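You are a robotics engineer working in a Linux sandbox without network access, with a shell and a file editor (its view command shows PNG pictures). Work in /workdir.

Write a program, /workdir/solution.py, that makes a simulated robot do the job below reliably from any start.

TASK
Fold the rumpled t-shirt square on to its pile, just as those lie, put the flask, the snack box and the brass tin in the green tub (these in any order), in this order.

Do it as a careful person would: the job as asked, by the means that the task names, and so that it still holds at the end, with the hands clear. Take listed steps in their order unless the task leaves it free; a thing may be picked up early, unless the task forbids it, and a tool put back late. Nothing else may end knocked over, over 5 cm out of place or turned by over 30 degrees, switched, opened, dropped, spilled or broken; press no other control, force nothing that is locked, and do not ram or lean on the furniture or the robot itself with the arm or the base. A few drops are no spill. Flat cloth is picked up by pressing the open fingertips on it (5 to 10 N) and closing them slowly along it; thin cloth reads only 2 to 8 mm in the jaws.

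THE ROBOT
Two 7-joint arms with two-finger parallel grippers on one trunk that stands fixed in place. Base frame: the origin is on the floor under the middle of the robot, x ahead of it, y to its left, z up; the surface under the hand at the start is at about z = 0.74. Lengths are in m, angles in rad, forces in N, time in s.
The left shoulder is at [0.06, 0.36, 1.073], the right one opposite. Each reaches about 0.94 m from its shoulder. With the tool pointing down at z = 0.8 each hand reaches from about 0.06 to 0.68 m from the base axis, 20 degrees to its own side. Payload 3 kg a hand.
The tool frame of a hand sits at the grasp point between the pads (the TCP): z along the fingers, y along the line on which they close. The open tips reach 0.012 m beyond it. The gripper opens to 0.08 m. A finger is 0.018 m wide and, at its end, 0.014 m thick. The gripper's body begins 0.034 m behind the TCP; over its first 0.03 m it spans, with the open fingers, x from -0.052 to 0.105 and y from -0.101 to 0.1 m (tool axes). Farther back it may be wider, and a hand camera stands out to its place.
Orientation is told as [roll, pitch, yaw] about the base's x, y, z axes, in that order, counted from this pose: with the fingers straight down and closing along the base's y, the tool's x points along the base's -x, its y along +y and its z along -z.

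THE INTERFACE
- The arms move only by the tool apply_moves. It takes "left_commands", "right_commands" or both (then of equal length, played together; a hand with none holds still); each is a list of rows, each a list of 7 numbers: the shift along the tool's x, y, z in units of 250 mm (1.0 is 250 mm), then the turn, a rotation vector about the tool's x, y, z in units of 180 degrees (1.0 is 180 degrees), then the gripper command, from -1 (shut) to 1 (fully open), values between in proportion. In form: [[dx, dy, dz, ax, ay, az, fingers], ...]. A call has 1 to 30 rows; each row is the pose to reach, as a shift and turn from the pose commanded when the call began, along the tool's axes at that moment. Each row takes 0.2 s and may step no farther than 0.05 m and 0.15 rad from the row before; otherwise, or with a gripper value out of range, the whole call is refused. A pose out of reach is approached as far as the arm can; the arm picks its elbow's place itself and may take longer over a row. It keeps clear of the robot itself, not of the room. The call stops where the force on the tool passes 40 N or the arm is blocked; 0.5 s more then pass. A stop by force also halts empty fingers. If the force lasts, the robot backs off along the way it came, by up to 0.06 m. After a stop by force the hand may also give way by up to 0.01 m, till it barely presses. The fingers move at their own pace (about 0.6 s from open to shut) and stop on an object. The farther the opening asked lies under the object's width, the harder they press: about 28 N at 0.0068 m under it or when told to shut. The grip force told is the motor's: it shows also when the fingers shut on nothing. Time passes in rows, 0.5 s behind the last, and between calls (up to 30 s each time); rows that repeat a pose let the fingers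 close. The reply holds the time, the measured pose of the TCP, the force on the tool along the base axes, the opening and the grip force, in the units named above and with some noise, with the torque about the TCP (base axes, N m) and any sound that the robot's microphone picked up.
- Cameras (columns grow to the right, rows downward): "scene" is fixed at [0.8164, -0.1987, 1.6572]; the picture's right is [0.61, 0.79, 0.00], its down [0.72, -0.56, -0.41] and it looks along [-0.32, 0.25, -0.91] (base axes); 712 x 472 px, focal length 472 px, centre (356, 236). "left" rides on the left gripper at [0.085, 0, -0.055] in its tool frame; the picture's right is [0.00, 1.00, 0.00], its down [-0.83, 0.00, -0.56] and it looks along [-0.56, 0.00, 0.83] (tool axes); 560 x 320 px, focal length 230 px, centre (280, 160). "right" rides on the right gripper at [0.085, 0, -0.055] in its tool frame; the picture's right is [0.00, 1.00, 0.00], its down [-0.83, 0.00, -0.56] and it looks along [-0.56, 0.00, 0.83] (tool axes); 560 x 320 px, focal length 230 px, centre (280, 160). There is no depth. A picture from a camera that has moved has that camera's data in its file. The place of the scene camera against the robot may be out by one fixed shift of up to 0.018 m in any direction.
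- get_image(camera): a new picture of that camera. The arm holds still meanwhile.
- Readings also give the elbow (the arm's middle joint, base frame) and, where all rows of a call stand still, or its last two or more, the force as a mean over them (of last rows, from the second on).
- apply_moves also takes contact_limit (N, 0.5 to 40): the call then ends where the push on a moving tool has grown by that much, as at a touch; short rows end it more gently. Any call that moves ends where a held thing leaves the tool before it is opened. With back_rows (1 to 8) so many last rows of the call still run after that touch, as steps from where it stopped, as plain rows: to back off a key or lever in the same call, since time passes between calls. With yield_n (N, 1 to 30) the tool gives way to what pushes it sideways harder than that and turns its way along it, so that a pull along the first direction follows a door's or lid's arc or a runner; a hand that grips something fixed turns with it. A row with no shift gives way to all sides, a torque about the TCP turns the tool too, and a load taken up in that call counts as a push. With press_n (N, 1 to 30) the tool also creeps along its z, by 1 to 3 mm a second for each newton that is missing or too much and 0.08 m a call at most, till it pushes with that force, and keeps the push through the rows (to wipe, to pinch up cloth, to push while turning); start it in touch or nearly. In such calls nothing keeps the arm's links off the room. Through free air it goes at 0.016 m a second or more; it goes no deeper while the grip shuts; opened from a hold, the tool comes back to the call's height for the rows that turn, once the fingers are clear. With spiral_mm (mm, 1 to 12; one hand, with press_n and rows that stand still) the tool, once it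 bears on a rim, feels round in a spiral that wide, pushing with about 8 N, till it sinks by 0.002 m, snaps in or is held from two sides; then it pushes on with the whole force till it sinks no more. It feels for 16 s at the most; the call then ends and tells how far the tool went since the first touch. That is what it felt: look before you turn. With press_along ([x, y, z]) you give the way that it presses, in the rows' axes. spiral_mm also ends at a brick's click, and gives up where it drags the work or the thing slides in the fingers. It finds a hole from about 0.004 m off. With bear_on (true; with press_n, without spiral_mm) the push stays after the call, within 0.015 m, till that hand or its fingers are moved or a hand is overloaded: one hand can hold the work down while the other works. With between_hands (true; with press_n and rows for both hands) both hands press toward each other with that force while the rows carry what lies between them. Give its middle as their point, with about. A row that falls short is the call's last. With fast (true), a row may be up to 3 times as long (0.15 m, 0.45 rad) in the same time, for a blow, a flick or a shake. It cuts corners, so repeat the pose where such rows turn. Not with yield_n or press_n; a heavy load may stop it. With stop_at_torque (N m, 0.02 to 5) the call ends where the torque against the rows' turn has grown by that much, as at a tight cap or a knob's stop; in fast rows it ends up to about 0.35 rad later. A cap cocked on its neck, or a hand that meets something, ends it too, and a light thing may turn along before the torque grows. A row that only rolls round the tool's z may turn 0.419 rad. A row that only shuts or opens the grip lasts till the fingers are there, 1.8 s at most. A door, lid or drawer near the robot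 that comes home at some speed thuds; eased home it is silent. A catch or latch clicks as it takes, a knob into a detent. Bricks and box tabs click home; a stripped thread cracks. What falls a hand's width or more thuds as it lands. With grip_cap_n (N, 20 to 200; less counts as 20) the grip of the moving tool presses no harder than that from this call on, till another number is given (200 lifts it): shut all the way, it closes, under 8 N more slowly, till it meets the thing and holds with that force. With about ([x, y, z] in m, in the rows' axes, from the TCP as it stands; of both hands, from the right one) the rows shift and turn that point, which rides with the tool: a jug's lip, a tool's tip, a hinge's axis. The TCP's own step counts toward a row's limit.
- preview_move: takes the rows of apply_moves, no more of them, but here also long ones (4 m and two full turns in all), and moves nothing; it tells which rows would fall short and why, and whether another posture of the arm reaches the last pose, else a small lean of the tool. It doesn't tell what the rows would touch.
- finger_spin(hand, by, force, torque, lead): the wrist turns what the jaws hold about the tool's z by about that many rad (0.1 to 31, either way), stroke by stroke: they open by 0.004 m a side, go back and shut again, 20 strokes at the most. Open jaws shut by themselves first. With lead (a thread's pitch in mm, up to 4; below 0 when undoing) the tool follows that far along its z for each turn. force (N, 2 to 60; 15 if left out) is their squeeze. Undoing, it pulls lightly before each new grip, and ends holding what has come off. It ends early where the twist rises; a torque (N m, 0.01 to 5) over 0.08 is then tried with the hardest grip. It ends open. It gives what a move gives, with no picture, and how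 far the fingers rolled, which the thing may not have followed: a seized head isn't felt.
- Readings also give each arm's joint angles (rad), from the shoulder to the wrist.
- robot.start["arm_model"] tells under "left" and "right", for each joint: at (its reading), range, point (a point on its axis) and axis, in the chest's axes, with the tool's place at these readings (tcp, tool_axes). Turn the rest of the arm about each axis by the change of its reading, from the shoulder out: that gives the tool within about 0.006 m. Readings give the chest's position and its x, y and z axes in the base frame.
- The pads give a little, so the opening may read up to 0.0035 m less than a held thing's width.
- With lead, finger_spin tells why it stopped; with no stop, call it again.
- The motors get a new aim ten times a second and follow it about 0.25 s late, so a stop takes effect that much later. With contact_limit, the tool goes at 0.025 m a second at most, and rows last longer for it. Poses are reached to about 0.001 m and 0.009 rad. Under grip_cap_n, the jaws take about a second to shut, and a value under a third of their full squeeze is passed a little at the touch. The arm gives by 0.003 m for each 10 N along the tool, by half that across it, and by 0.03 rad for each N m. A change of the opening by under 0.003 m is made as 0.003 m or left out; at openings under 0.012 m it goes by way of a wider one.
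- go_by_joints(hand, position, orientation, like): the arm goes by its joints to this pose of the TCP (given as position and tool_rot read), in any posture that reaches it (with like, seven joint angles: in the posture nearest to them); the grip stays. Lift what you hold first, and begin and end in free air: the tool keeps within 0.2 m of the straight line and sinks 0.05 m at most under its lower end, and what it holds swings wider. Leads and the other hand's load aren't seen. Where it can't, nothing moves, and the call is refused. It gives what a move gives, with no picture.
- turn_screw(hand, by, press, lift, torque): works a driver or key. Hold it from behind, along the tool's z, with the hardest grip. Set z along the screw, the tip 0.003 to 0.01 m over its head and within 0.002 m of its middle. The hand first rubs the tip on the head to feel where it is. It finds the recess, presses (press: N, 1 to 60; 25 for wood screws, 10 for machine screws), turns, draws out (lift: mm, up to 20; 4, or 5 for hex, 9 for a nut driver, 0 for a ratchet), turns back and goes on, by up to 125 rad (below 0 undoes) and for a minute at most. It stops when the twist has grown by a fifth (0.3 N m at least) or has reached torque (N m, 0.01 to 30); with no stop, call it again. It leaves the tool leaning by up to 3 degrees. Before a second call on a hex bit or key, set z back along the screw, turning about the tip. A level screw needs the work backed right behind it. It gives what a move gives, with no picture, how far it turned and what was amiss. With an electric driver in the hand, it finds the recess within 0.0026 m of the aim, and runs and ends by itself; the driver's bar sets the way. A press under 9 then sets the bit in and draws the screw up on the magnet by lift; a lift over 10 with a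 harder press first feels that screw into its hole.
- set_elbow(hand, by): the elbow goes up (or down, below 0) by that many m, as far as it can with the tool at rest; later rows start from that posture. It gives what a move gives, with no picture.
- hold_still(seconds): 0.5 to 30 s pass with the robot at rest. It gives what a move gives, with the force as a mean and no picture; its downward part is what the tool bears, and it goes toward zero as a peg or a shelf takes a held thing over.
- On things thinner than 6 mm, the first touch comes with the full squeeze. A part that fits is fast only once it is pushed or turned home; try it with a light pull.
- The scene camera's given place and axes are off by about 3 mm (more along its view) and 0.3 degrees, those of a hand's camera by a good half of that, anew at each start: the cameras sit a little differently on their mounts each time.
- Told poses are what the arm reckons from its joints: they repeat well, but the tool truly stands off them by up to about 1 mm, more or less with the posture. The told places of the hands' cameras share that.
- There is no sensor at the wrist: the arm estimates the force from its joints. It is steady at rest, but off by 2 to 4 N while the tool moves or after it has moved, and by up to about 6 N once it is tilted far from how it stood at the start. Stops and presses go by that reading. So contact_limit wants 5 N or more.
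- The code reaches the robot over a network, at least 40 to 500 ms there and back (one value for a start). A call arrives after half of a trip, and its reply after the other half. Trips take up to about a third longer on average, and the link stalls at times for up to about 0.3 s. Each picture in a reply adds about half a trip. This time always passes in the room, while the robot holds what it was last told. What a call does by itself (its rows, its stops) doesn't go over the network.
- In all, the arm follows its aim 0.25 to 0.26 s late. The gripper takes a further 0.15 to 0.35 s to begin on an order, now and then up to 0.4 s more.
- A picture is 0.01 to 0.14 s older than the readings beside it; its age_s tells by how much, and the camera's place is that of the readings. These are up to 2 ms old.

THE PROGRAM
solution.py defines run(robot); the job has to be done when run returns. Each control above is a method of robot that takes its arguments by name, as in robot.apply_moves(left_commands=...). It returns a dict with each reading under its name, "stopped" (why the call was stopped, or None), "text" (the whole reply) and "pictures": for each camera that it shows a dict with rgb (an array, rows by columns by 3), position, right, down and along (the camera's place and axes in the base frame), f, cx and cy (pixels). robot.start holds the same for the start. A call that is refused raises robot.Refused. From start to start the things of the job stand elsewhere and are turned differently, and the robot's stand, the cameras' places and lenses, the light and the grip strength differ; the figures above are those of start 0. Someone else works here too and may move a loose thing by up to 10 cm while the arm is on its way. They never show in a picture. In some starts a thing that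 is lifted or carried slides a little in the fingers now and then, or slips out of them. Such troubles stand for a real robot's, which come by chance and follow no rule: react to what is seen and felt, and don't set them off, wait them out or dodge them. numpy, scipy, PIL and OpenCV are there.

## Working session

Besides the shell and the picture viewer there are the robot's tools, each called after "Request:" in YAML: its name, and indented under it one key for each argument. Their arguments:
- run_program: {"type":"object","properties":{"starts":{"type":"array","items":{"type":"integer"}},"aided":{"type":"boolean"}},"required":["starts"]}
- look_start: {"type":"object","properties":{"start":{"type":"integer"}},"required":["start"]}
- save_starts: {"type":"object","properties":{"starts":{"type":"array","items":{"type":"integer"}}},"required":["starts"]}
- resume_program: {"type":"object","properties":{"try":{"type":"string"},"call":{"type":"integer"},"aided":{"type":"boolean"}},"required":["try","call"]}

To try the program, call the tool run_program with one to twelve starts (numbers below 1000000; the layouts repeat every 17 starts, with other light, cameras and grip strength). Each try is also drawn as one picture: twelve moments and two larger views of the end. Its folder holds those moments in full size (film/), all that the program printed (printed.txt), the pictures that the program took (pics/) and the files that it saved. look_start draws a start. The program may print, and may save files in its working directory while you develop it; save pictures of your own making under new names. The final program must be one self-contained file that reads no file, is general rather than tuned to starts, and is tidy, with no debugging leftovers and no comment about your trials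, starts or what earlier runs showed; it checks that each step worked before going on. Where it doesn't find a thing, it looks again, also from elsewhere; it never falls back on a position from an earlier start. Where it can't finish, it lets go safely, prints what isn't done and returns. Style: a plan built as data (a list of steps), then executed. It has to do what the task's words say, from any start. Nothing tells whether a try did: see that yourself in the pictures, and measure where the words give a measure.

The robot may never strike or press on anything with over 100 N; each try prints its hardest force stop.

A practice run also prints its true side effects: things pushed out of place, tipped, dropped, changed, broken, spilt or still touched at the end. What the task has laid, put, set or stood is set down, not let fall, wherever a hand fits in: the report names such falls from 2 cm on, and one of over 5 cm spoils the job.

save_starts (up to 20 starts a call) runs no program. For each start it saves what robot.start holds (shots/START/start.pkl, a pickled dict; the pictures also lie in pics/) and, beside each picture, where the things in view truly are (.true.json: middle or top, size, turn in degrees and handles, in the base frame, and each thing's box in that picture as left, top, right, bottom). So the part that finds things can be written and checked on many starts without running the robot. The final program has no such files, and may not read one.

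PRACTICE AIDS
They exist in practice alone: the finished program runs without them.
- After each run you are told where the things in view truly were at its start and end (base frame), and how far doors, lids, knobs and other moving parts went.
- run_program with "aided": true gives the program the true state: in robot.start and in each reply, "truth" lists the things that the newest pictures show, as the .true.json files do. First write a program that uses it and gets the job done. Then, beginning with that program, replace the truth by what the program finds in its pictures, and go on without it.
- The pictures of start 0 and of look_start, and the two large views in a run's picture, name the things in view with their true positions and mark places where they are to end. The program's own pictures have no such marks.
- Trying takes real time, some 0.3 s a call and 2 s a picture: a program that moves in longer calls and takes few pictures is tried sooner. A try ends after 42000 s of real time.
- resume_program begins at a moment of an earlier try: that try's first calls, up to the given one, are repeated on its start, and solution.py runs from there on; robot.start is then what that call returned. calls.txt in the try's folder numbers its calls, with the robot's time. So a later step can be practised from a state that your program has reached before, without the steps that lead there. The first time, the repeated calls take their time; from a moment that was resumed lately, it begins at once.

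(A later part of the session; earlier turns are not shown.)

```bash
cd /workdir; ls; wc -l src/*; cat build.sh; ls dev; cat src/1_arms.py
```

```text
__pycache__
build.sh
dev
pics
runs
shots
solution.py
src
start0
view
  422 src/1_arms.py
  141 src/2_sight.py
  170 src/3_shirt.py
  340 src/4_things.py
  364 src/5_cloth.py
   42 src/6_plan.py
 1479 total
#!/bin/bash
# build.sh final | build.sh exp.py
cd /workdir; rm -rf /tmp/var; mkdir -p /tmp/var; chmod 777 /tmp/var
cat src/[0-9]*.py > dev/sol.py
if [ "$1" = final ]; then cp dev/sol.py solution.py; else cat dev/sol.py dev/hook.py "$1" > solution.py; fi
python3 -m py_compile solution.py
both.sh
cat.py
data.py
e_end.py
e_full.py
e_push.py
e_survey.py
fake.py
fits.py
fitview.py
hems.py
hook.py
k_all.py
k_cloth.py
k_cloth_v.py
k_end.py
k_things.py
k_v.py
kin.py
lay.py
lg.sh
looks.py
mk.sh
old
ortho.py
pv.py
sheet.py
sol.py
top.py
tr.py
xlib.py
"""Fold a rumpled t-shirt on to its pile, then put a flask, a snack box and a tin in a tub."""
import itertools
from collections import namedtuple

import cv2
import numpy as np
from scipy import ndimage
from scipy.spatial.transform import Rotation

TABLE = 0.74
HANDS = ("left", "right")
SIDE = {"left": 1, "right": -1}
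QUARTER = np.pi / 2
WIDE_OPEN = 0.08


class Trouble(Exception):
    """A step did not work out."""


def unit(angle):
    return np.array([np.cos(angle), np.sin(angle)])


def bearing(vector):
    return np.arctan2(vector[1], vector[0])


def wrap(angle, period=2 * np.pi):
    return (angle + period / 2) % period - period / 2


def length(vectors):
    return np.linalg.norm(vectors, axis=-1)


def spun(vectors, angle):
    return np.asarray(vectors) @ np.array([unit(angle), unit(angle + QUARTER)])


class Box(namedtuple("Box", "centre heading sides")):
    """A rectangle on the table. Its first side runs along the heading."""

    def gap(self, xy):
        """Distance of points from the rectangle, below zero inside it."""
        over = np.abs(spun(xy - self.centre, -self.heading)) - np.asarray(self.sides) / 2
        return length(np.maximum(over, 0)) + np.minimum(over.max(axis=-1), 0)

    def rim(self, margin=0.0):
        """The corners and the middles of the sides, in order."""
        ring = np.array([[1, 1], [0, 1], [-1, 1], [-1, 0], [-1, -1], [0, -1], [1, -1], [1, 0]])
        return self.centre + spun(ring * (np.asarray(self.sides) / 2 + margin), self.heading)


# ---------------------------------------------------------------------------------------------
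# Poses and kinematics. A "way" is [x, y, z, yaw, tilt x, tilt y, opening]: the tool points down,
# is turned by yaw and is then tipped so that the fingers point along the tilt vector.
# ---------------------------------------------------------------------------------------------

FINGERS_DOWN = np.diag([-1.0, 1.0, -1.0])
CAMERA_ON_TOOL = np.array([0.085, 0.0, -0.055])
HAND_CORNERS = np.array([[x, y, -0.034] for x in (-0.035, 0.035) for y in (-0.101, 0.101)]
                        + [[-0.052, 0, -0.034], [0.105, 0.02, -0.034], [0.105, -0.02, -0.034]])
HAND_BALLS = np.array([[0, y, -0.074, 0.04] for y in (-0.068, -0.034, 0, 0.034, 0.068)]
                      + [[0, y, -0.003, 0.015] for y in (-0.042, 0.042)]
                      + [[0.085, 0, -0.055, 0.028], [0, 0, -0.125, 0.05], [0, 0, -0.18, 0.052],
                         [0, 0, -0.24, 0.052]])
LINK_RADII = [0.075, 0.08, 0.07, 0.065, 0.07, 0.075]
BALL_RADII = np.r_[HAND_BALLS[:, 3], LINK_RADII]


def way(xy, z, yaw=0.0, tilt=(0.0, 0.0), opening=WIDE_OPEN):
    return np.array([xy[0], xy[1], z, yaw, tilt[0], tilt[1], opening], float)


def axes_of(ways):
    """The tool's axes, as the columns of a matrix, for each way."""
    flat = np.reshape(ways, (-1, 7))
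    zero = np.zeros(len(flat))
    tilt = Rotation.from_rotvec(np.c_[flat[:, 5], -flat[:, 4], zero])
    yaw = Rotation.from_rotvec(np.c_[zero, zero, flat[:, 3]])
    return ((tilt * yaw).as_matrix() @ FINGERS_DOWN).reshape(np.shape(ways)[:-1] + (3, 3))


def way_of(position, axes, like):
    """The way of a measured pose, with the opening of `like` and the yaw nearest to its yaw."""
    fingers = axes[:, 2]
    tilt = fingers[:2] * np.arccos(np.clip(-fingers[2], -1, 1)) / max(length(fingers[:2]), 1e-9)
    level = Rotation.from_rotvec([-tilt[1], tilt[0], 0]).as_matrix() @ axes
    yaw = like[3] + wrap(bearing(-level[:2, 0]) - like[3])
    return way(position, position[2], yaw, tilt, like[6])


def tips_at(xy, height, yaw, tilt, opening):
    """Ways that have the fingertips over xy, their lowest corner that high over the table."""
    poses = np.zeros(np.shape(height) + (7,))
    poses[..., :2], poses[..., 2], poses[..., 3], poses[..., 4:6] = xy, TABLE + height, yaw, tilt
    poses[..., 6] = opening
    axes = axes_of(poses)
    poses[..., :3] -= 0.012 * axes[..., 2]
    poses[..., 2] += np.abs(axes[..., 2, :2]) @ [0.009, opening / 2 + 0.014]
    return poses


def subdivided(paths, step, turn):
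    """Paths of equally many ways, filled in alike so that no step is too long. First ways go."""
    filled = {hand: [] for hand in paths}
    for k in range(1, next(iter(paths.values())).shape[-2]):
        gaps = {hand: path[..., k, :] - path[..., k - 1, :] for hand, path in paths.items()}
        need = max(max(length(gap[..., :3]).max() / step, length(gap[..., 3:6]).max() / turn)
                   for gap in gaps.values())
        count = max(1, int(np.ceil(need - 1e-6)))
        for hand, path in paths.items():
            for i in range(count):
                point = path[..., k, :] - gaps[hand] * (count - 1 - i) / count
                point[..., 6] = path[..., k, 6]
                filled[hand].append(point)
    return {hand: np.stack(points, axis=-2) for hand, points in filled.items()}


class Arm:
    """Kinematics of one arm, for many postures at once."""

    def __init__(self, model, chest):
        self.rest = np.array(model["at"])
        self.low, self.high = np.array(model["range"]).T
        self.points = np.array(model["point"]) + chest
        self.axes = np.array(model["axis"])
        self.tcp = np.array(model["tcp"]) + chest
        self.tool = np.array(model["tool_axes"]).T
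        self.shoulder = self.points[0]

    def forward(self, joints):
        """Joint points, joint axes, TCP and tool axes."""
        count = len(joints)
        spins = Rotation.from_rotvec(((joints - self.rest)[..., None] * self.axes).reshape(-1, 3))
        spins = spins.as_matrix().reshape(count, 7, 3, 3)
        turn, shift = np.tile(np.eye(3), (count, 1, 1)), np.zeros((count, 3))
        points, axes = np.empty((2, count, 7, 3))
        for k in range(7):
            points[:, k] = turn @ self.points[k] + shift
            axes[:, k] = turn @ self.axes[k]
            turn = turn @ spins[:, k]
            shift = points[:, k] - turn @ self.points[k]
        return points, axes, turn @ self.tcp + shift, turn @ self.tool

    def follow(self, joints, ways, rounds=2):
        """The postures that the least joint motion leads to, and what they miss the ways by."""
        goal = axes_of(ways)
        for done in range(rounds + 1):
            points, axes, tcp, tool = self.forward(joints)
            twist = Rotation.from_matrix(goal @ tool.transpose(0, 2, 1)).as_rotvec()
            error = np.c_[ways[:, :3] - tcp, 0.3 * twist]
            if done == rounds:
                return joints, length(error)
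            columns = np.concatenate([np.cross(axes, tcp[:, None] - points), 0.3 * axes], axis=2)
            square = columns.transpose(0, 2, 1) @ columns + 2e-5 * np.eye(6)
            change = (columns @ np.linalg.solve(square, error[..., None]))[..., 0]
            change /= np.maximum(1, np.abs(change).max(axis=1, keepdims=True) / 0.5)
            joints = np.clip(joints + change, self.low, self.high)

    def posture(self, ways, swivel):
        """Postures at the ways with the elbow up, and swung aside by `swivel`."""
        azimuth = np.arctan2(ways[:, 1] - self.shoulder[1], ways[:, 0] - self.shoulder[0])
        sense = np.sign(self.axes[0, 2])
        joints = np.tile([0.0, 0.15, 0.0, 2.05, 0.0, 0.95, 0.0], (len(ways), 1))
        joints[:, 0], joints[:, 2] = sense * azimuth - swivel, swivel
        joints[:, 6] = np.clip(sense * (azimuth - ways[:, 3]), self.low[6], self.high[6])
        return self.follow(joints, ways, rounds=8)[0]

    def balls(self, joints):
        """Centres of the balls that stand for the arm, and the hand's lowest corners."""
        points, _, tcp, tool = self.forward(joints)
        shoulder, elbow, wrist = points[:, 0], points[:, 3], points[:, 5]
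        links = [(shoulder + elbow) / 2] + [elbow + (wrist - elbow) * k / 4 for k in range(5)]
        hand = tcp[:, None] + HAND_BALLS[:, :3] @ tool.transpose(0, 2, 1)
        corners = tcp[:, None] + HAND_CORNERS @ tool.transpose(0, 2, 1)
        return np.concatenate([hand, np.stack(links, axis=1)], axis=1), corners

    def rehearse(self, joints, paths, obstacles, wall):
        """For each path: a cost of strain and of nearness to the room, and the balls' track."""
        strain, track = np.zeros(len(joints)), []
        for k in range(paths.shape[1]):
            before = joints
            joints, miss = self.follow(joints, paths[:, k])
            balls, corners = self.balls(joints)
            margin = np.minimum(joints - self.low, self.high - joints).min(axis=1)
            room = np.min([corners[..., 2].min(axis=1) - TABLE,
                           (balls[:, 8:, 2] - BALL_RADII[8:]).min(axis=1) - TABLE,
                           wall - (balls[..., 0] + BALL_RADII).max(axis=1)], axis=0)
            for box, top in obstacles:
                for points, radii in ((balls, BALL_RADII), (corners, 0.0)):
                    aside = np.maximum(box.gap(points[..., :2]), 0)
                    gap = np.hypot(aside, np.maximum(points[..., 2] - top, 0)) - radii
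                    room = np.minimum(room, gap.min(axis=1))
            strain = np.maximum(strain, np.maximum(0, miss - 0.001) / 0.0005
                                + np.maximum(0, 0.25 - margin) / 0.03
                                + np.maximum(0, 0.95 - joints[:, 3]) / 0.05
                                + np.maximum(0, np.abs(joints - before).max(axis=1) - 0.45) / 0.1
                                + np.maximum(0, 0.008 - room) / 0.0008)
            track.append(balls)
        return strain, np.stack(track, axis=1)

    def reach_tilt(self, ways):
        """The tilt to add, away from the shoulder or toward it, that keeps the wrist in range."""
        flat = ways.reshape(-1, 7)
        out = flat[:, :2] - self.shoulder[:2]
        span = length(out)[:, None]
        out = out / span
        extra = np.linspace(-0.6, 1.2, 91)
        lean = (flat[:, 4:6] * out).sum(axis=1)[:, None] + extra
        ahead = span - 0.207 * np.sin(lean) - 0.088 * np.cos(lean)
        above = flat[:, 2:3] - self.shoulder[2] + 0.207 * np.cos(lean) - 0.088 * np.sin(lean)
        excess = np.maximum(0, np.hypot(ahead, above) - 0.685) + np.maximum(0, 0.27 - ahead)
        best = extra[np.argmin(100 * excess + np.abs(extra), axis=1)]
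        return (best[:, None] * out).reshape(ways.shape[:-1] + (2,))


# ---------------------------------------------------------------------------------------------
# The robot: moves that are rehearsed on the model first, and pictures.
# ---------------------------------------------------------------------------------------------

HOME = {"left": np.array([0.50, 0.34, 1.03]), "right": np.array([0.50, -0.34, 1.03])}
SWIVELS = (0.0, -0.7, 0.7)
SWINGS = (0.0, 0.75)
TOO_COSTLY = 10.0
VIEWING_RINGS = ((0.25, 0.95), (0.33, 0.8), (0.41, 0.69), (0.48, 0.58))

Option = namedtuple("Option", "legs cost")
# postures: a working arm's joints at its home; for an idle arm, how far it is swung out
Choice = namedtuple("Choice", "legs postures cost")


def usable_yaws(hand, yaw, period):
    """The yaws, alike but for whole periods, that the hand's wrist can take at its home."""
    yaws = yaw + period * np.arange(-24, 25)
    return yaws[(-SIDE[hand] * yaws > -1.9) & (-SIDE[hand] * yaws < 3.65)]


class Rig:
    """Moves the hands along ways. Between jobs each hand waits at its home."""

    def __init__(self, robot):
        self.robot = robot
        self.reading = robot.start
        chest = np.array(robot.start["chest position"])
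        self.arms = {hand: Arm(robot.start["arm_model"][hand], chest) for hand in HANDS}
        self.aim = {hand: way((0, 0), 0, opening=self.width(hand)) for hand in HANDS}
        self.swung = dict.fromkeys(HANDS, 0.0)
        self.obstacles = {}
        self.wall = np.inf
        for hand in HANDS:
            self.aim[hand] = self.measured(hand)

    def width(self, hand):
        return self.reading[hand + "_width"]

    def force(self, hand):
        return np.array(self.reading[hand + "_wrist_force"])

    def joints(self, hand):
        return np.array(self.reading[hand + "_joint angles"])

    def measured(self, hand):
        axes = Rotation.from_euler("xyz", self.reading[hand + "_tool_rot"]).as_matrix() @ FINGERS_DOWN
        return way_of(np.array(self.reading[hand + "_position"]), axes, self.aim[hand])

    def picture(self, camera):
        return self.robot.get_image(camera=camera)["pictures"][camera]

    def move(self, paths, step=0.045, **options):
        """Play the hands' ways together. Tells whether the moves ran to their end."""
        paths = {hand: np.vstack([self.aim[hand], path]) for hand, path in paths.items()}
        rows = subdivided(paths, step, 0.135)
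        for first in range(0, len(next(iter(rows.values()))), 30):
            parts = {hand: ways[first:first + 30] for hand, ways in rows.items()}
            commands = {hand + "_commands": self.commands(hand, ways) for hand, ways in parts.items()}
            self.reading = self.robot.apply_moves(**commands, **options)
            ended = bool(self.reading["stopped"])
            for hand, ways in parts.items():
                self.aim[hand] = ways[-1].copy()
                miss = self.measured(hand) - ways[-1]
                ended |= bool(length(miss[:3]) > 0.012 or length(miss[3:6]) > 0.1)
            if ended:
                for hand in parts:
                    self.aim[hand] = self.measured(hand)
                return False
        return True

    def commands(self, hand, ways):
        axes = axes_of(self.aim[hand])
        shifts = (ways[:, :3] - self.aim[hand][:3]) @ axes / 0.25
        turns = Rotation.from_matrix(axes.T @ axes_of(ways)).as_rotvec() / np.pi
        return np.c_[shifts, turns, np.clip(ways[:, 6] / 0.04 - 1, -1, 1)].tolist()

    def changed(self, hand, shift=(0, 0, 0), opening=None):
        """The hand's present way, shifted or with another opening."""
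        pose = self.aim[hand].copy()
        pose[:3] += shift
        pose[6] = pose[6] if opening is None else opening
        return pose

    def raised(self, hand, pose):
        """Ways that lead from a pose up and over to the hand's home."""
        up, home = pose.copy(), pose.copy()
        out = pose[..., :2] - self.arms[hand].shoulder[:2]
        up[..., :2] += out * np.maximum(0, 0.38 / length(out) - 1)[..., None]
        up[..., 2] = np.maximum(pose[..., 2], HOME[hand][2] - 0.06)
        up[..., 4:6] += self.arms[hand].reach_tilt(up)
        home[..., :3], home[..., 4:6] = HOME[hand], 0
        return np.stack([up, home], axis=-2)

    def waiting(self, hand, swing=0.0):
        """The hand's way at its home, or swung outward from there about the shoulder."""
        shoulder, swing = self.arms[hand].shoulder[:2], swing * SIDE[hand]
        return way(shoulder + spun(HOME[hand][:2] - shoulder, swing), HOME[hand][2],
                   self.aim[hand][3] + swing - self.swung[hand] * SIDE[hand], opening=self.aim[hand][6])

    def swing_out(self, hand, swing):
        if swing != self.swung[hand]:
            self.move({hand: [self.waiting(hand, part) for part in np.linspace(self.swung[hand], swing, 4)[1:]]})
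            self.swung[hand] = swing

    def go_home(self, hands=HANDS):
        away = [hand for hand in hands
                if not self.swung[hand] and length(self.aim[hand][:3] - HOME[hand]) > 0.01]
        if away and not self.move({hand: self.raised(hand, self.aim[hand]) for hand in away}):
            for hand in away:
                self.move({hand: self.raised(hand, self.aim[hand])})

    def ranked(self, hand, options, ways, obstacles):
        """The hand's best options, each as cost, legs, first posture and the track of its balls."""
        arm = self.arms[hand]
        index, swivel = (grid.ravel() for grid in np.meshgrid(np.arange(len(options)), SWIVELS))
        joints = arm.posture(ways[index, 0], swivel)
        cost, track = arm.rehearse(joints, ways[index, 1:], obstacles, self.wall)
        cost += np.array([option.cost for option in options])[index] + 0.3 * np.abs(swivel)
        return [(cost[k], options[index[k]].legs, joints[k], track[k]) for k in np.argsort(cost)[:60]]

    def choose(self, options, ignore=()):
        """Of each hand's options, the legs and first posture that strain least and keep clear."""
        obstacles = [shape for name, shape in self.obstacles.items() if name not in ignore]
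        paths = {}
        for hand, listed in options.items():
            ways = np.array([np.vstack(option.legs) for option in listed])
            way_in = self.raised(hand, ways[:, 0])[:, [1, 1, 0]]
            paths[hand] = np.concatenate([way_in, ways, self.raised(hand, ways[:, -1])], axis=1)
        ranks = {hand: self.ranked(hand, options[hand], ways, obstacles)
                 for hand, ways in subdivided(paths, 0.06, 0.3).items()}
        for hand in set(HANDS) - set(options):
            arm = self.arms[hand]
            ranks[hand] = [(0.3 * abs(swing - self.swung[hand]), None, swing,
                            arm.balls(arm.posture(self.waiting(hand, swing)[None], 0))[0]) for swing in SWINGS]
        least, best = np.inf, None
        for left, right in itertools.product(ranks["left"], ranks["right"]):
            if left[0] + right[0] < least:
                gaps = length(left[3][:, :, None] - right[3][:, None]) - BALL_RADII - BALL_RADII[:, None]
                cost = left[0] + right[0] + max(0, 0.04 - gaps.min()) / 0.004
                if cost < least:
                    least, best = cost, dict(zip(HANDS, (left, right)))
        return Choice({hand: best[hand][1] for hand in options}, {hand: best[hand][2] for hand in HANDS}, least)

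    def begin(self, choice):
        """Bring both hands home, an idle one out of the way, and start on the choice."""
        if choice.cost > TOO_COSTLY:
            raise Trouble("no safe way for the arms")
        self.go_home()
        for hand in HANDS:
            self.swing_out(hand, 0.0 if hand in choice.legs else choice.postures[hand])
        self.enter(choice)

    def enter(self, choice):
        """Take up the chosen postures at home, and go to the first way of the first leg."""
        paths = {}
        for hand, legs in choice.legs.items():
            up, home = self.raised(hand, legs[0][0])
            self.take_posture(hand, home, choice.postures[hand])
            paths[hand] = [up, legs[0][0]]
        if not self.move(paths):
            raise Trouble("an arm was stopped on its way")

    def take_posture(self, hand, home, joints):
        if np.abs(joints - self.joints(hand))[:6].max() < 0.15:
            self.move({hand: [np.r_[home[:6], self.aim[hand][6]]]})
            return
        try:
            self.reading = self.robot.go_by_joints(hand=hand, position=home[:3].tolist(),
                                                   orientation=[0.0, 0.0, float(wrap(home[3]))],
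                                                   like=joints.tolist())
        except self.robot.Refused as refusal:
            raise Trouble(f"the {hand} arm could not take up its posture") from refusal
        self.aim[hand] = np.r_[home[:6], self.aim[hand][6]]
        if length(self.measured(hand)[:3] - home[:3]) > 0.012:
            self.aim[hand] = self.measured(hand)
            raise Trouble(f"the {hand} arm was stopped on its way")

    def play(self, choice, leg, **options):
        return self.move({hand: legs[leg] for hand, legs in choice.legs.items()}, **options)

    def look_down(self, spots, height, hands=HANDS, period=np.pi):
        """Pictures of the spots from above, by the hand that gets there best."""
        choices = []
        for hand in hands:
            out = np.array(spots) - self.arms[hand].shoulder[:2]
            span = length(out)[:, None]
            options = []
            for yaw, ring in itertools.product(usable_yaws(hand, 0.0, period), VIEWING_RINGS):
                aside = out / span * (span - np.clip(span, *ring))
                ways = np.array([way(xy - shift, TABLE + height, yaw, shift / height - 0.43 * unit(yaw))
                                 for xy, shift in zip(spots, aside)])
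                ways[:, :3] -= axes_of(ways) @ CAMERA_ON_TOOL
                options.append(Option([pose[None] for pose in ways],
                                      abs(yaw - self.aim[hand][3]) / 4 + 6 * length(aside).max() / height))
            choices.append(self.choose({hand: options}))
        choice = min(choices, key=lambda option: option.cost)
        hand, = choice.legs
        self.begin(choice)
        pictures = [self.picture(hand)]
        for leg in range(1, len(spots)):
            self.play(choice, leg)
            pictures.append(self.picture(hand))
        return pictures
```

```bash
cd /workdir; cat src/5_cloth.py; cat src/6_plan.py
```

```text
# ---------------------------------------------------------------------------------------------
# Handling the cloth: pinch it, let it hang, and draw it down on to the table or the pile.
# ---------------------------------------------------------------------------------------------

PINCH_OPENING = 0.03
IN_FINGERS = 0.015
LAYER = 0.003
RELEASE_LEAN = 0.4
CATCH_BEARING = -1.3

# inward: the direction on the table that is to point at the other hand once the cloth hangs
# along: the hand's place then, from the middle of the line that the cloth hangs from
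Grip = namedtuple("Grip", "xy inward closing layers along")
# axis: of that line; forward: the way the hands go last; upright: share of the lift that is
# straight up; track: rows of x, y, height and how far the cloth's top has lain down (-1 to 1)
Lay = namedtuple("Lay", "axis forward upright track")


class Cloth:
    """Takes up the cloth with one hand or both, and lays it down again."""

    def __init__(self, rig):
        self.rig = rig

    def carried(self, hand, xy, height, yaw, tilt):
        """Ways of the shut hand, tilted further where its reach needs that."""
        tilt = tilt + self.rig.arms[hand].reach_tilt(tips_at(xy, height, yaw, tilt, 0.0))
        return tips_at(xy, height, yaw, tilt, 0.0)

    def laying(self, hand, lay, along, yaw, splay):
        """The ways of a hand through a lay, and those on which it then leaves the cloth."""
        track = np.array(lay.track, float) + [*(along * unit(lay.axis)), 0, 0]
        away = [track[-1] + [*(ahead * unit(lay.forward)), up, 0]
                for ahead, up in ((0.02, 0.004), (0.04, 0.03), (0.04, 0.08))]
        rows = np.vstack([track, away])
        tilt = -RELEASE_LEAN * rows[:, 3:] * unit(lay.forward) - splay * np.sign(along) * unit(lay.axis)
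        ways = self.carried(hand, rows[:, :2], rows[:, 2], yaw, tilt)
        ways[-3:, 6] = 0.02
        return ways[:-3], ways[-3:]

    def options(self, hand, grip, middle, swing, lay, skews):
        """A hand's ways of coming down on a grip, lifting it with a swing, and laying it."""
        outward = lay.axis + np.pi * (grip.along < 0)
        turn = swing + wrap(outward + np.pi - grip.inward - swing)
        share = np.r_[0, np.linspace(0, 1, 7)][:, None]
        radius = (1 - share) * length(grip.xy - middle) + share * abs(grip.along)
        xy = (1 - share) * middle + share * lay.track[0][:2] + radius * unit(outward - (1 - share[:, 0]) * swing).T
        height = np.r_[0.04, lay.track[0][2] * np.minimum(1, lay.upright + 1.2 * share[1:, 0])]
        steps = np.array([0.07, 0.022, 0.011, 0.005, 0]) + 0.002 + LAYER * (grip.layers - 1)
        options = []
        for skew, pitch, splay in itertools.product(skews, (0, 0.15, -0.15, 0.3, -0.3, -0.55), (0, 0.15, 0.3)):
            for yaw in usable_yaws(hand, grip.closing + skew - QUARTER, np.pi):
                down = tips_at(grip.xy, steps, yaw, pitch * unit(yaw), PINCH_OPENING)
                turns = share[:, 0] * turn
                tilt = share * splay * unit(grip.inward + turns).T + (1 - share) * pitch * unit(yaw + turns).T
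                up = self.carried(hand, xy, height, yaw + turns, tilt)
                options.append(Option([down[:1], down[1:], up, *self.laying(hand, lay, grip.along, yaw + turn, splay)],
                                      4 * abs(skew) + 3 * abs(pitch) + 2 * splay + 0.1 * abs(yaw)))
        return options

    def plan(self, grips, lay, skews):
        """The best choice of hands and postures for the grips. A single grip is the right hand's."""
        middle = np.mean([grip.xy for grip in grips], axis=0)
        if len(grips) == 1:
            return self.rig.choose({"right": self.options("right", grips[0], middle, 0.0, lay, skews)})
        choices = [Choice({}, {}, np.inf)]
        for held in (dict(zip(HANDS, grips)), dict(zip(HANDS, grips[::-1]))):
            first = wrap(bearing(held["left"].xy - middle) - QUARTER)
            last = wrap(lay.axis - QUARTER * np.sign(held["left"].along))
            if max(abs(first), abs(last)) < 2.0:
                choices.append(self.rig.choose({hand: self.options(hand, grip, middle, last - first, lay, skews)
                                                for hand, grip in held.items()}))
        return min(choices, key=lambda choice: choice.cost)

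    def best(self, candidates, skews=(0.0,)):
        """Of candidates given as cost, grips and lay: the best one's choice and lay, or two Nones."""
        least, best = np.inf, (None, None)
        for cost, grips, lay in sorted(candidates, key=lambda candidate: candidate[0]):
            if cost < least:
                choice = self.plan(grips, lay, skews)
                if choice.cost < TOO_COSTLY and cost + choice.cost < least:
                    least, best = cost + choice.cost, (choice, lay)
        return best

    def holding(self, hands):
        return all(self.rig.width(hand) > 0.0006 for hand in hands)

    def pinch(self, choice):
        """Press the open fingertips on the cloth and shut them. Tells whether all hands hold."""
        rig = self.rig
        idle = {hand: rig.force(hand)[2] for hand in choice.legs}
        rig.play(choice, 1)
        empty = list(choice.legs)
        for attempt in range(3):
            for _ in range(4):
                lacks = {hand: 8 + 4 * attempt - abs(rig.force(hand)[2] - idle[hand]) for hand in empty}
                if all(-6 < lack < 4 for lack in lacks.values()):
                    break
                rig.move({hand: [rig.changed(hand, (0, 0, -0.00035 * lack))] for hand, lack in lacks.items()})
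            rig.move({hand: [rig.changed(hand, opening=0.0)] for hand in empty})
            empty = [hand for hand in empty if rig.width(hand) < 0.001]
            if not empty:
                return True
            rig.move({hand: [rig.changed(hand, opening=PINCH_OPENING)] for hand in empty})
        return False

    def lift(self, choice):
        """Pinch the cloth and lift it. If that fails, let go and tell so."""
        self.rig.begin(choice)
        if self.pinch(choice) and self.rig.play(choice, 2) and self.holding(choice.legs):
            return True
        self.let_go(choice.legs)
        return False

    def lay(self, layings, pace):
        """Lay the cloth down and leave it. Tells whether it was held to the end."""
        rig = self.rig
        if not (rig.move({hand: ways for hand, (ways, _) in layings.items()}, step=pace) and self.holding(layings)):
            self.let_go(layings)
            return False
        rig.move({hand: [rig.changed(hand, opening=away[0, 6])] for hand, (_, away) in layings.items()})
        rig.move({hand: away for hand, (_, away) in layings.items()}, step=0.02)
        return True

    def handle(self, choice, pace=0.035):
        return self.lift(choice) and self.lay({hand: legs[3:] for hand, legs in choice.legs.items()}, pace)

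    def let_go(self, hands):
        """Bring down whatever is still held, and open the hands."""
        rig = self.rig
        lows = {hand: rig.changed(hand) for hand in hands}
        for hand, pose in lows.items():
            if pose[2] > TABLE + 0.13:
                pose[:] = self.carried(hand, pose[:2], np.float64(0.12), pose[3], np.zeros(2))
        rig.move({hand: [pose] for hand, pose in lows.items()})
        rig.move({hand: [rig.changed(hand, opening=0.05)] for hand in hands})
        rig.move({hand: [rig.changed(hand, (0, 0, 0.08))] for hand in hands})

    @staticmethod
    def catching(tip, tilt):
        """The left hand's ways of coming up under a tip that hangs in the air."""
        at = way(tip, tip[2] + 0.016, CATCH_BEARING, tilt * unit(CATCH_BEARING), 0.05)
        return np.array([at - [*(back * unit(CATCH_BEARING)), below, 0, 0, 0, 0]
                         for back, below in ((0.12, 0.06), (0.01, 0.055), (0, 0))])

    def catch(self, lay):
        """With the left hand, take the lowest tip of what the right hand holds up."""
        rig = self.rig
        top = rig.aim["right"][:3]
        views = np.array([way(top[:2] - 0.3 * unit(yaw), top[2] - 0.43, yaw, 1.2 * unit(yaw))
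                          for yaw in CATCH_BEARING + np.array([-0.5, 0, 0.5])])
        views[:, :3] -= axes_of(views) @ CAMERA_ON_TOOL
        laying = self.laying("left", lay, 0.22, CATCH_BEARING, 0.15)
        choice = rig.choose({"left": [Option([views, self.catching(top - [0, 0, 0.44], tilt), *laying], 8 * (1.9 - tilt))
                                      for tilt in (1.9, 1.75, 1.6, 1.45)]})
        rig.swing_out("left", 0.0)
        rig.enter(choice)
        for _ in range(4):
            pictures = []
            for view in views:
                rig.move({"left": [view]})
                pictures.append(rig.picture("left"))
            tip = lowest_tip(pictures, top)
            if tip is None:
                return False
            ways = self.catching(tip, length(choice.legs["left"][1][0, 4:6]))
            if rig.move({"left": ways}):
                rig.move({"left": [rig.changed("left", opening=0.0)]})
                if rig.width("left") > 0.001:
                    return True
            rig.move({"left": ways[::-1]})
        return False


# ---------------------------------------------------------------------------------------------
# Spreading and folding the shirt.
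# ---------------------------------------------------------------------------------------------

HANG = np.array([0.56, -0.12, 0.72])
HAND_RANGE = (0.28, 0.92)
SKEWS = (0.0, 0.4, -0.4, 0.8, -0.8)
FLAT_ENOUGH, DOUBLED_ENOUGH, FRONT_SHOWS = 0.86, 0.8, 0.024


class Shirt:
    """The shirt: what it looks like now, and the moves that take it a stage on."""

    def __init__(self, rig, bench):
        self.rig, self.bench, self.cloth = rig, bench, Cloth(rig)
        self.sight = None

    def take_in(self, pictures):
        shadows = []
        for name, picture in itertools.product(("pile", "brass tin"), pictures):
            box, top = self.rig.obstacles[name]
            eye, rim = np.array(picture["position"]), box.rim(0.016)
            raised = eye[:2] + (rim - eye[:2]) * (eye[2] - TABLE) / (eye[2] - top)
            shadows.append(cv2.convexHull(np.vstack([rim, raised]).astype(np.float32))[:, 0])
        self.sight = Sight(pictures, self.bench.low + 0.005, self.bench.high, shadows)
        if self.sight.area > 0.005:
            self.bench.shirt = self.sight.extent()
        return self.sight.whole

    def find(self):
        if not self.take_in(self.bench.overview):
            self.search()

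    def search(self):
        if not self.take_in(self.bench.look_over()):
            self.take_in(self.bench.look_over(-0.12) + self.bench.look_over(0.12))
        if self.sight.area < 0.005:
            raise Trouble("the shirt is not to be seen")

    def look(self):
        centre = self.bench.shirt.centre
        if not self.take_in(self.rig.look_down(centre + np.array([[-0.14, 0], [0.14, 0]]), 0.5)):
            self.search()

    def face_up(self, lie, z=TABLE + 0.003):
        """The lie, set right by the collar, if the collar's front shows; else None."""
        picture, = self.rig.look_down([lie.place([0, 0.03])], z - TABLE + 0.3)
        contrast, neck = find_collar(picture, lie, z)
        return lie._replace(neck=neck) if contrast > FRONT_SHOWS else None

    def prepare(self, candidates, skews=(0.0,)):
        """The best of the candidates. The shirt is looked for next where that one lays it."""
        choice, lay = self.cloth.best(candidates, skews)
        if choice:
            self.bench.shirt = Box(np.mean([lay.track[1][:2], lay.track[-1][:2]], axis=0), 0.0, (0.3, 0.3))
        return choice, lay

    def along_table(self, forward, drop):
        """The lay, toward the robot or away from it, of cloth that hangs by `drop`."""
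        near, back = self.bench.low[0], -np.cos(forward)
        end = max(0.39, near + 0.045) if back > 0 else max(0.76, near + 0.42)
        start = np.clip(end + back * (drop + 0.07), *HAND_RANGE)
        return Lay(QUARTER, forward, 0.4, [(x, -0.02, height, laid) for x, height, laid in (
            (np.clip(start, 0.5, 0.66), drop + 0.04, 0), (start, drop + 0.03, 0),
            (end + back * 0.1, 0.08, 0.3), (end, 0.012, 1))])

    def hang_and_spread(self):
        """Hang the shirt by a corner, take its lowest tip too, and lay out what hangs between."""
        lay = self.along_table(np.pi, 0.33)
        up = lay._replace(upright=0.5, track=[(*(HANG + [0, 0.22, 0]), 0)] + lay.track)
        grips = [Grip(self.sight.foothold(tip, direction), direction + np.pi, direction, 1.5, -0.22)
                 for tip, direction in self.sight.tips()]
        choice, _ = self.prepare([(6 * rank, [grip], up) for rank, grip in enumerate(grips)], SKEWS)
        if not choice:
            raise Trouble("no corner of the shirt is in reach")
        if self.cloth.lift(choice):
            hands = HANDS if self.cloth.catch(lay) else ("right",)
            span = np.clip(length(self.rig.aim["left"][:3] - self.rig.aim["right"][:3]) - 0.01, 0.2, 0.5)
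            if "left" not in hands:
                self.rig.go_home(["left"])
            self.cloth.lay({hand: self.cloth.laying(hand, lay, SIDE[hand] * span / 2, self.rig.aim[hand][3], 0.15)
                            for hand in hands}, 0.04)

    def spread_by(self, corners, closings, drop, turn_over=None):
        """Lift the shirt by two corners and lay it out. False if the arms cannot do that."""
        ends = [self.sight.foothold(corner, closing) for corner, closing in zip(corners, closings)]
        span, axis = length(ends[0] - ends[1]) + 0.004, bearing(ends[0] - ends[1])
        body_side = np.sign((self.sight.points.mean(axis=0) - ends[0]) @ unit(axis - QUARTER))
        candidates = []
        for sense, forward in itertools.product((1, -1), (np.pi, 0.0)):
            grips = [Grip(xy, axis + np.pi * (1 - k), closing, 1.3, sense * span * (0.5 - k))
                     for k, (xy, closing) in enumerate(zip(ends, closings))]
            if turn_over in (None, sense * body_side * np.cos(forward) > 0):
                candidates.append((abs(wrap(axis - sense * QUARTER)) + 5 * (forward == 0), grips,
                                   self.along_table(forward, drop)))
        choice, _ = self.prepare(candidates, SKEWS[:3])
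        if choice:
            self.cloth.handle(choice, 0.04)
        return bool(choice)

    def spread_by_hem(self, corners, turn_over=None):
        return self.spread_by(corners, [bearing(corners[0] - corners[1]) + QUARTER] * 2, LENGTH - 0.01, turn_over)

    def spread_by_sleeves(self):
        """After a lay by a sleeve and a hem corner, the other sleeve sticks out farthest."""
        tips = self.sight.tips(2.2)
        if len(tips) < 3:
            return False
        apex = max(tips, key=lambda tip: tip[0][0])
        other = max(tips, key=lambda tip: length(tip[0] - apex[0]))
        return length(other[0] - apex[0]) > 0.38 and self.spread_by(*zip(apex, other), 0.33)

    def double(self, lie):
        """Lift the flat shirt by its middle line and lay it down doubled, the collar's half on top."""
        ends = [self.sight.foothold(lie.place([side * (HALF_WIDTH - 0.011), CREASE]), lie.heading, 0.022, 6)
                for side in (1, -1)]
        span = length(ends[0] - ends[1]) + 0.003
        grips = [Grip(xy, lie.heading + side * QUARTER, lie.heading, 1, side * span / 2)
                 for side, xy in zip((1, -1), ends)]
        candidates = []
        for forward, x in itertools.product((QUARTER, -QUARTER), (0.0, -0.04, 0.04)):
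            middle = np.array([max(0.56, self.bench.low[0] + 0.2) + x, PILE_STAND + 0.25])
            track = [(*(middle + (CREASE / 2 - short) * unit(forward)), height, laid) for short, height, laid in (
                (0.25, 0.25, 0), (0.25, 0.225, 0), (0.075, 0.06, 0.5), (IN_FINGERS, 0.015, 1))]
            candidates.append((4 * (forward < 0) + 30 * abs(x), grips, Lay(forward - QUARTER, forward, 1.0, track)))
        choice, _ = self.prepare(candidates)
        if choice:
            self.cloth.handle(choice, 0.03)
        return bool(choice)

    def spread_and_double(self):
        """Work on the shirt, whatever it looks like, until it lies doubled with its front up."""
        moves = ["none"]
        for _ in range(14):
            self.look()
            if moves[-1] == "double":
                lie, match = self.sight.fit(DOUBLED)
                if match > DOUBLED_ENOUGH and self.face_up(lie):
                    return
            lie, match = self.sight.fit(FLAT)
            if match > FLAT_ENOUGH:
                hem, front = lie.place([[HALF_WIDTH, LENGTH], [-HALF_WIDTH, LENGTH]]), self.face_up(lie)
                if front and self.double(front):
                    moves.append("double")
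                    continue
                done = self.spread_by_hem(hem, not front) and "turn"
            else:
                hem = self.sight.hem() if moves[-2:] != ["hem", "hem"] else None
                done = hem is not None and self.spread_by_hem(hem) and "hem"
                done = done or moves[-1] == "hang" and self.spread_by_sleeves() and "sleeves"
            if not done:
                self.hang_and_spread()
            moves.append(done or "hang")
        raise Trouble("the shirt could not be spread")

    def fold_onto_pile(self):
        """Lift the doubled shirt by one side's fold line and lay it on the pile in a Z.

        The far side comes down first, the middle is laid back over it, and the side that hangs
        from the hands goes under last.
        """
        self.look()
        lie, match = self.sight.fit(DOUBLED)
        front = self.face_up(lie)
        if match < DOUBLED_ENOUGH or not front:
            raise Trouble("the shirt no longer lies doubled")
        across = unit(lie.heading + QUARTER)
        lie = lie._replace(neck=lie.neck + across * ((front.neck - lie.neck) @ across))
        pile, top = self.rig.obstacles["pile"]
        collar, free = pile.heading, 2 * SIDE_FOLD - IN_FINGERS
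        middle = lie.place([0, CREASE / 2 - 0.005])
        candidates = []
        for side in (1, -1):
            ends = [self.sight.foothold(lie.place([side * SIDE_FOLD, down]), lie.heading + QUARTER, 0.024, 6)
                    for down in (0.042, CREASE)]
            grips = [Grip(xy, lie.heading + np.pi * k, lie.heading + QUARTER, 2, (middle - xy) @ unit(lie.heading))
                     for k, xy in enumerate(ends)]
            forward = collar + side * QUARTER
            track = [(*(pile.centre - (SIDE_FOLD + past) * unit(forward)), top - TABLE + height, laid)
                     for past, height, laid in (
                         (-0.21, 0.36, 0), (-0.21, 0.35, 0), (0.09, 0.075, -0.3), (0.13, 0.06, -0.3), (0.03, 0.15, 0),
                         (-0.005, 0.158, 0.3), (0.045 - free, 0.05, 1), (-free, 0.022, 1))]
            candidates.append((0.0, grips, Lay(collar, forward, 0.9, track)))
        choice, _ = self.prepare(candidates)
        if not choice or not self.cloth.handle(choice, 0.028):
            raise Trouble("the shirt was not laid on the pile")
        self.bench.shirt = None
        self.bench.note("pile", pile, TABLE + 0.016)


# ---------------------------------------------------------------------------------------------
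# The plan.
# ---------------------------------------------------------------------------------------------

# needs: the step that has to have worked before this one is tried
Step = namedtuple("Step", "title action needs")


def make_plan(bench, shirt):
    def look_over():
        bench.survey()
        shirt.find()

    return [
        Step("look over the table", look_over, None),
        Step("make room", bench.clear_room, "look over the table"),
        Step("spread and double the shirt", shirt.spread_and_double, "make room"),
        Step("fetch the pile", bench.fetch_pile, "spread and double the shirt"),
        Step("fold the shirt on to the pile", shirt.fold_onto_pile, "fetch the pile"),
        Step("put the pile back", bench.put_pile_back, "look over the table"),
        Step("put the tub back", bench.put_tub_back, "look over the table"),
        Step("put the snack box in the tub", lambda: bench.put_in_tub("snack box"), "look over the table"),
        Step("put the brass tin in the tub", lambda: bench.put_in_tub("brass tin"), "look over the table"),
        Step("put the flask in the tub", lambda: bench.put_in_tub("flask"), "look over the table"),
        Step("take the hands away", bench.rig.go_home, None),
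    ]


def run(robot):
    rig = Rig(robot)
    bench = Bench(rig)
    done = {None}
    for step in make_plan(bench, Shirt(rig, bench)):
        try:
            if step.needs not in done:
                raise Trouble(f"'{step.needs}' has to come first")
            step.action()
            done.add(step.title)
        except (Trouble, robot.Refused) as trouble:
            print(f"Not done: {step.title} ({trouble})")
```

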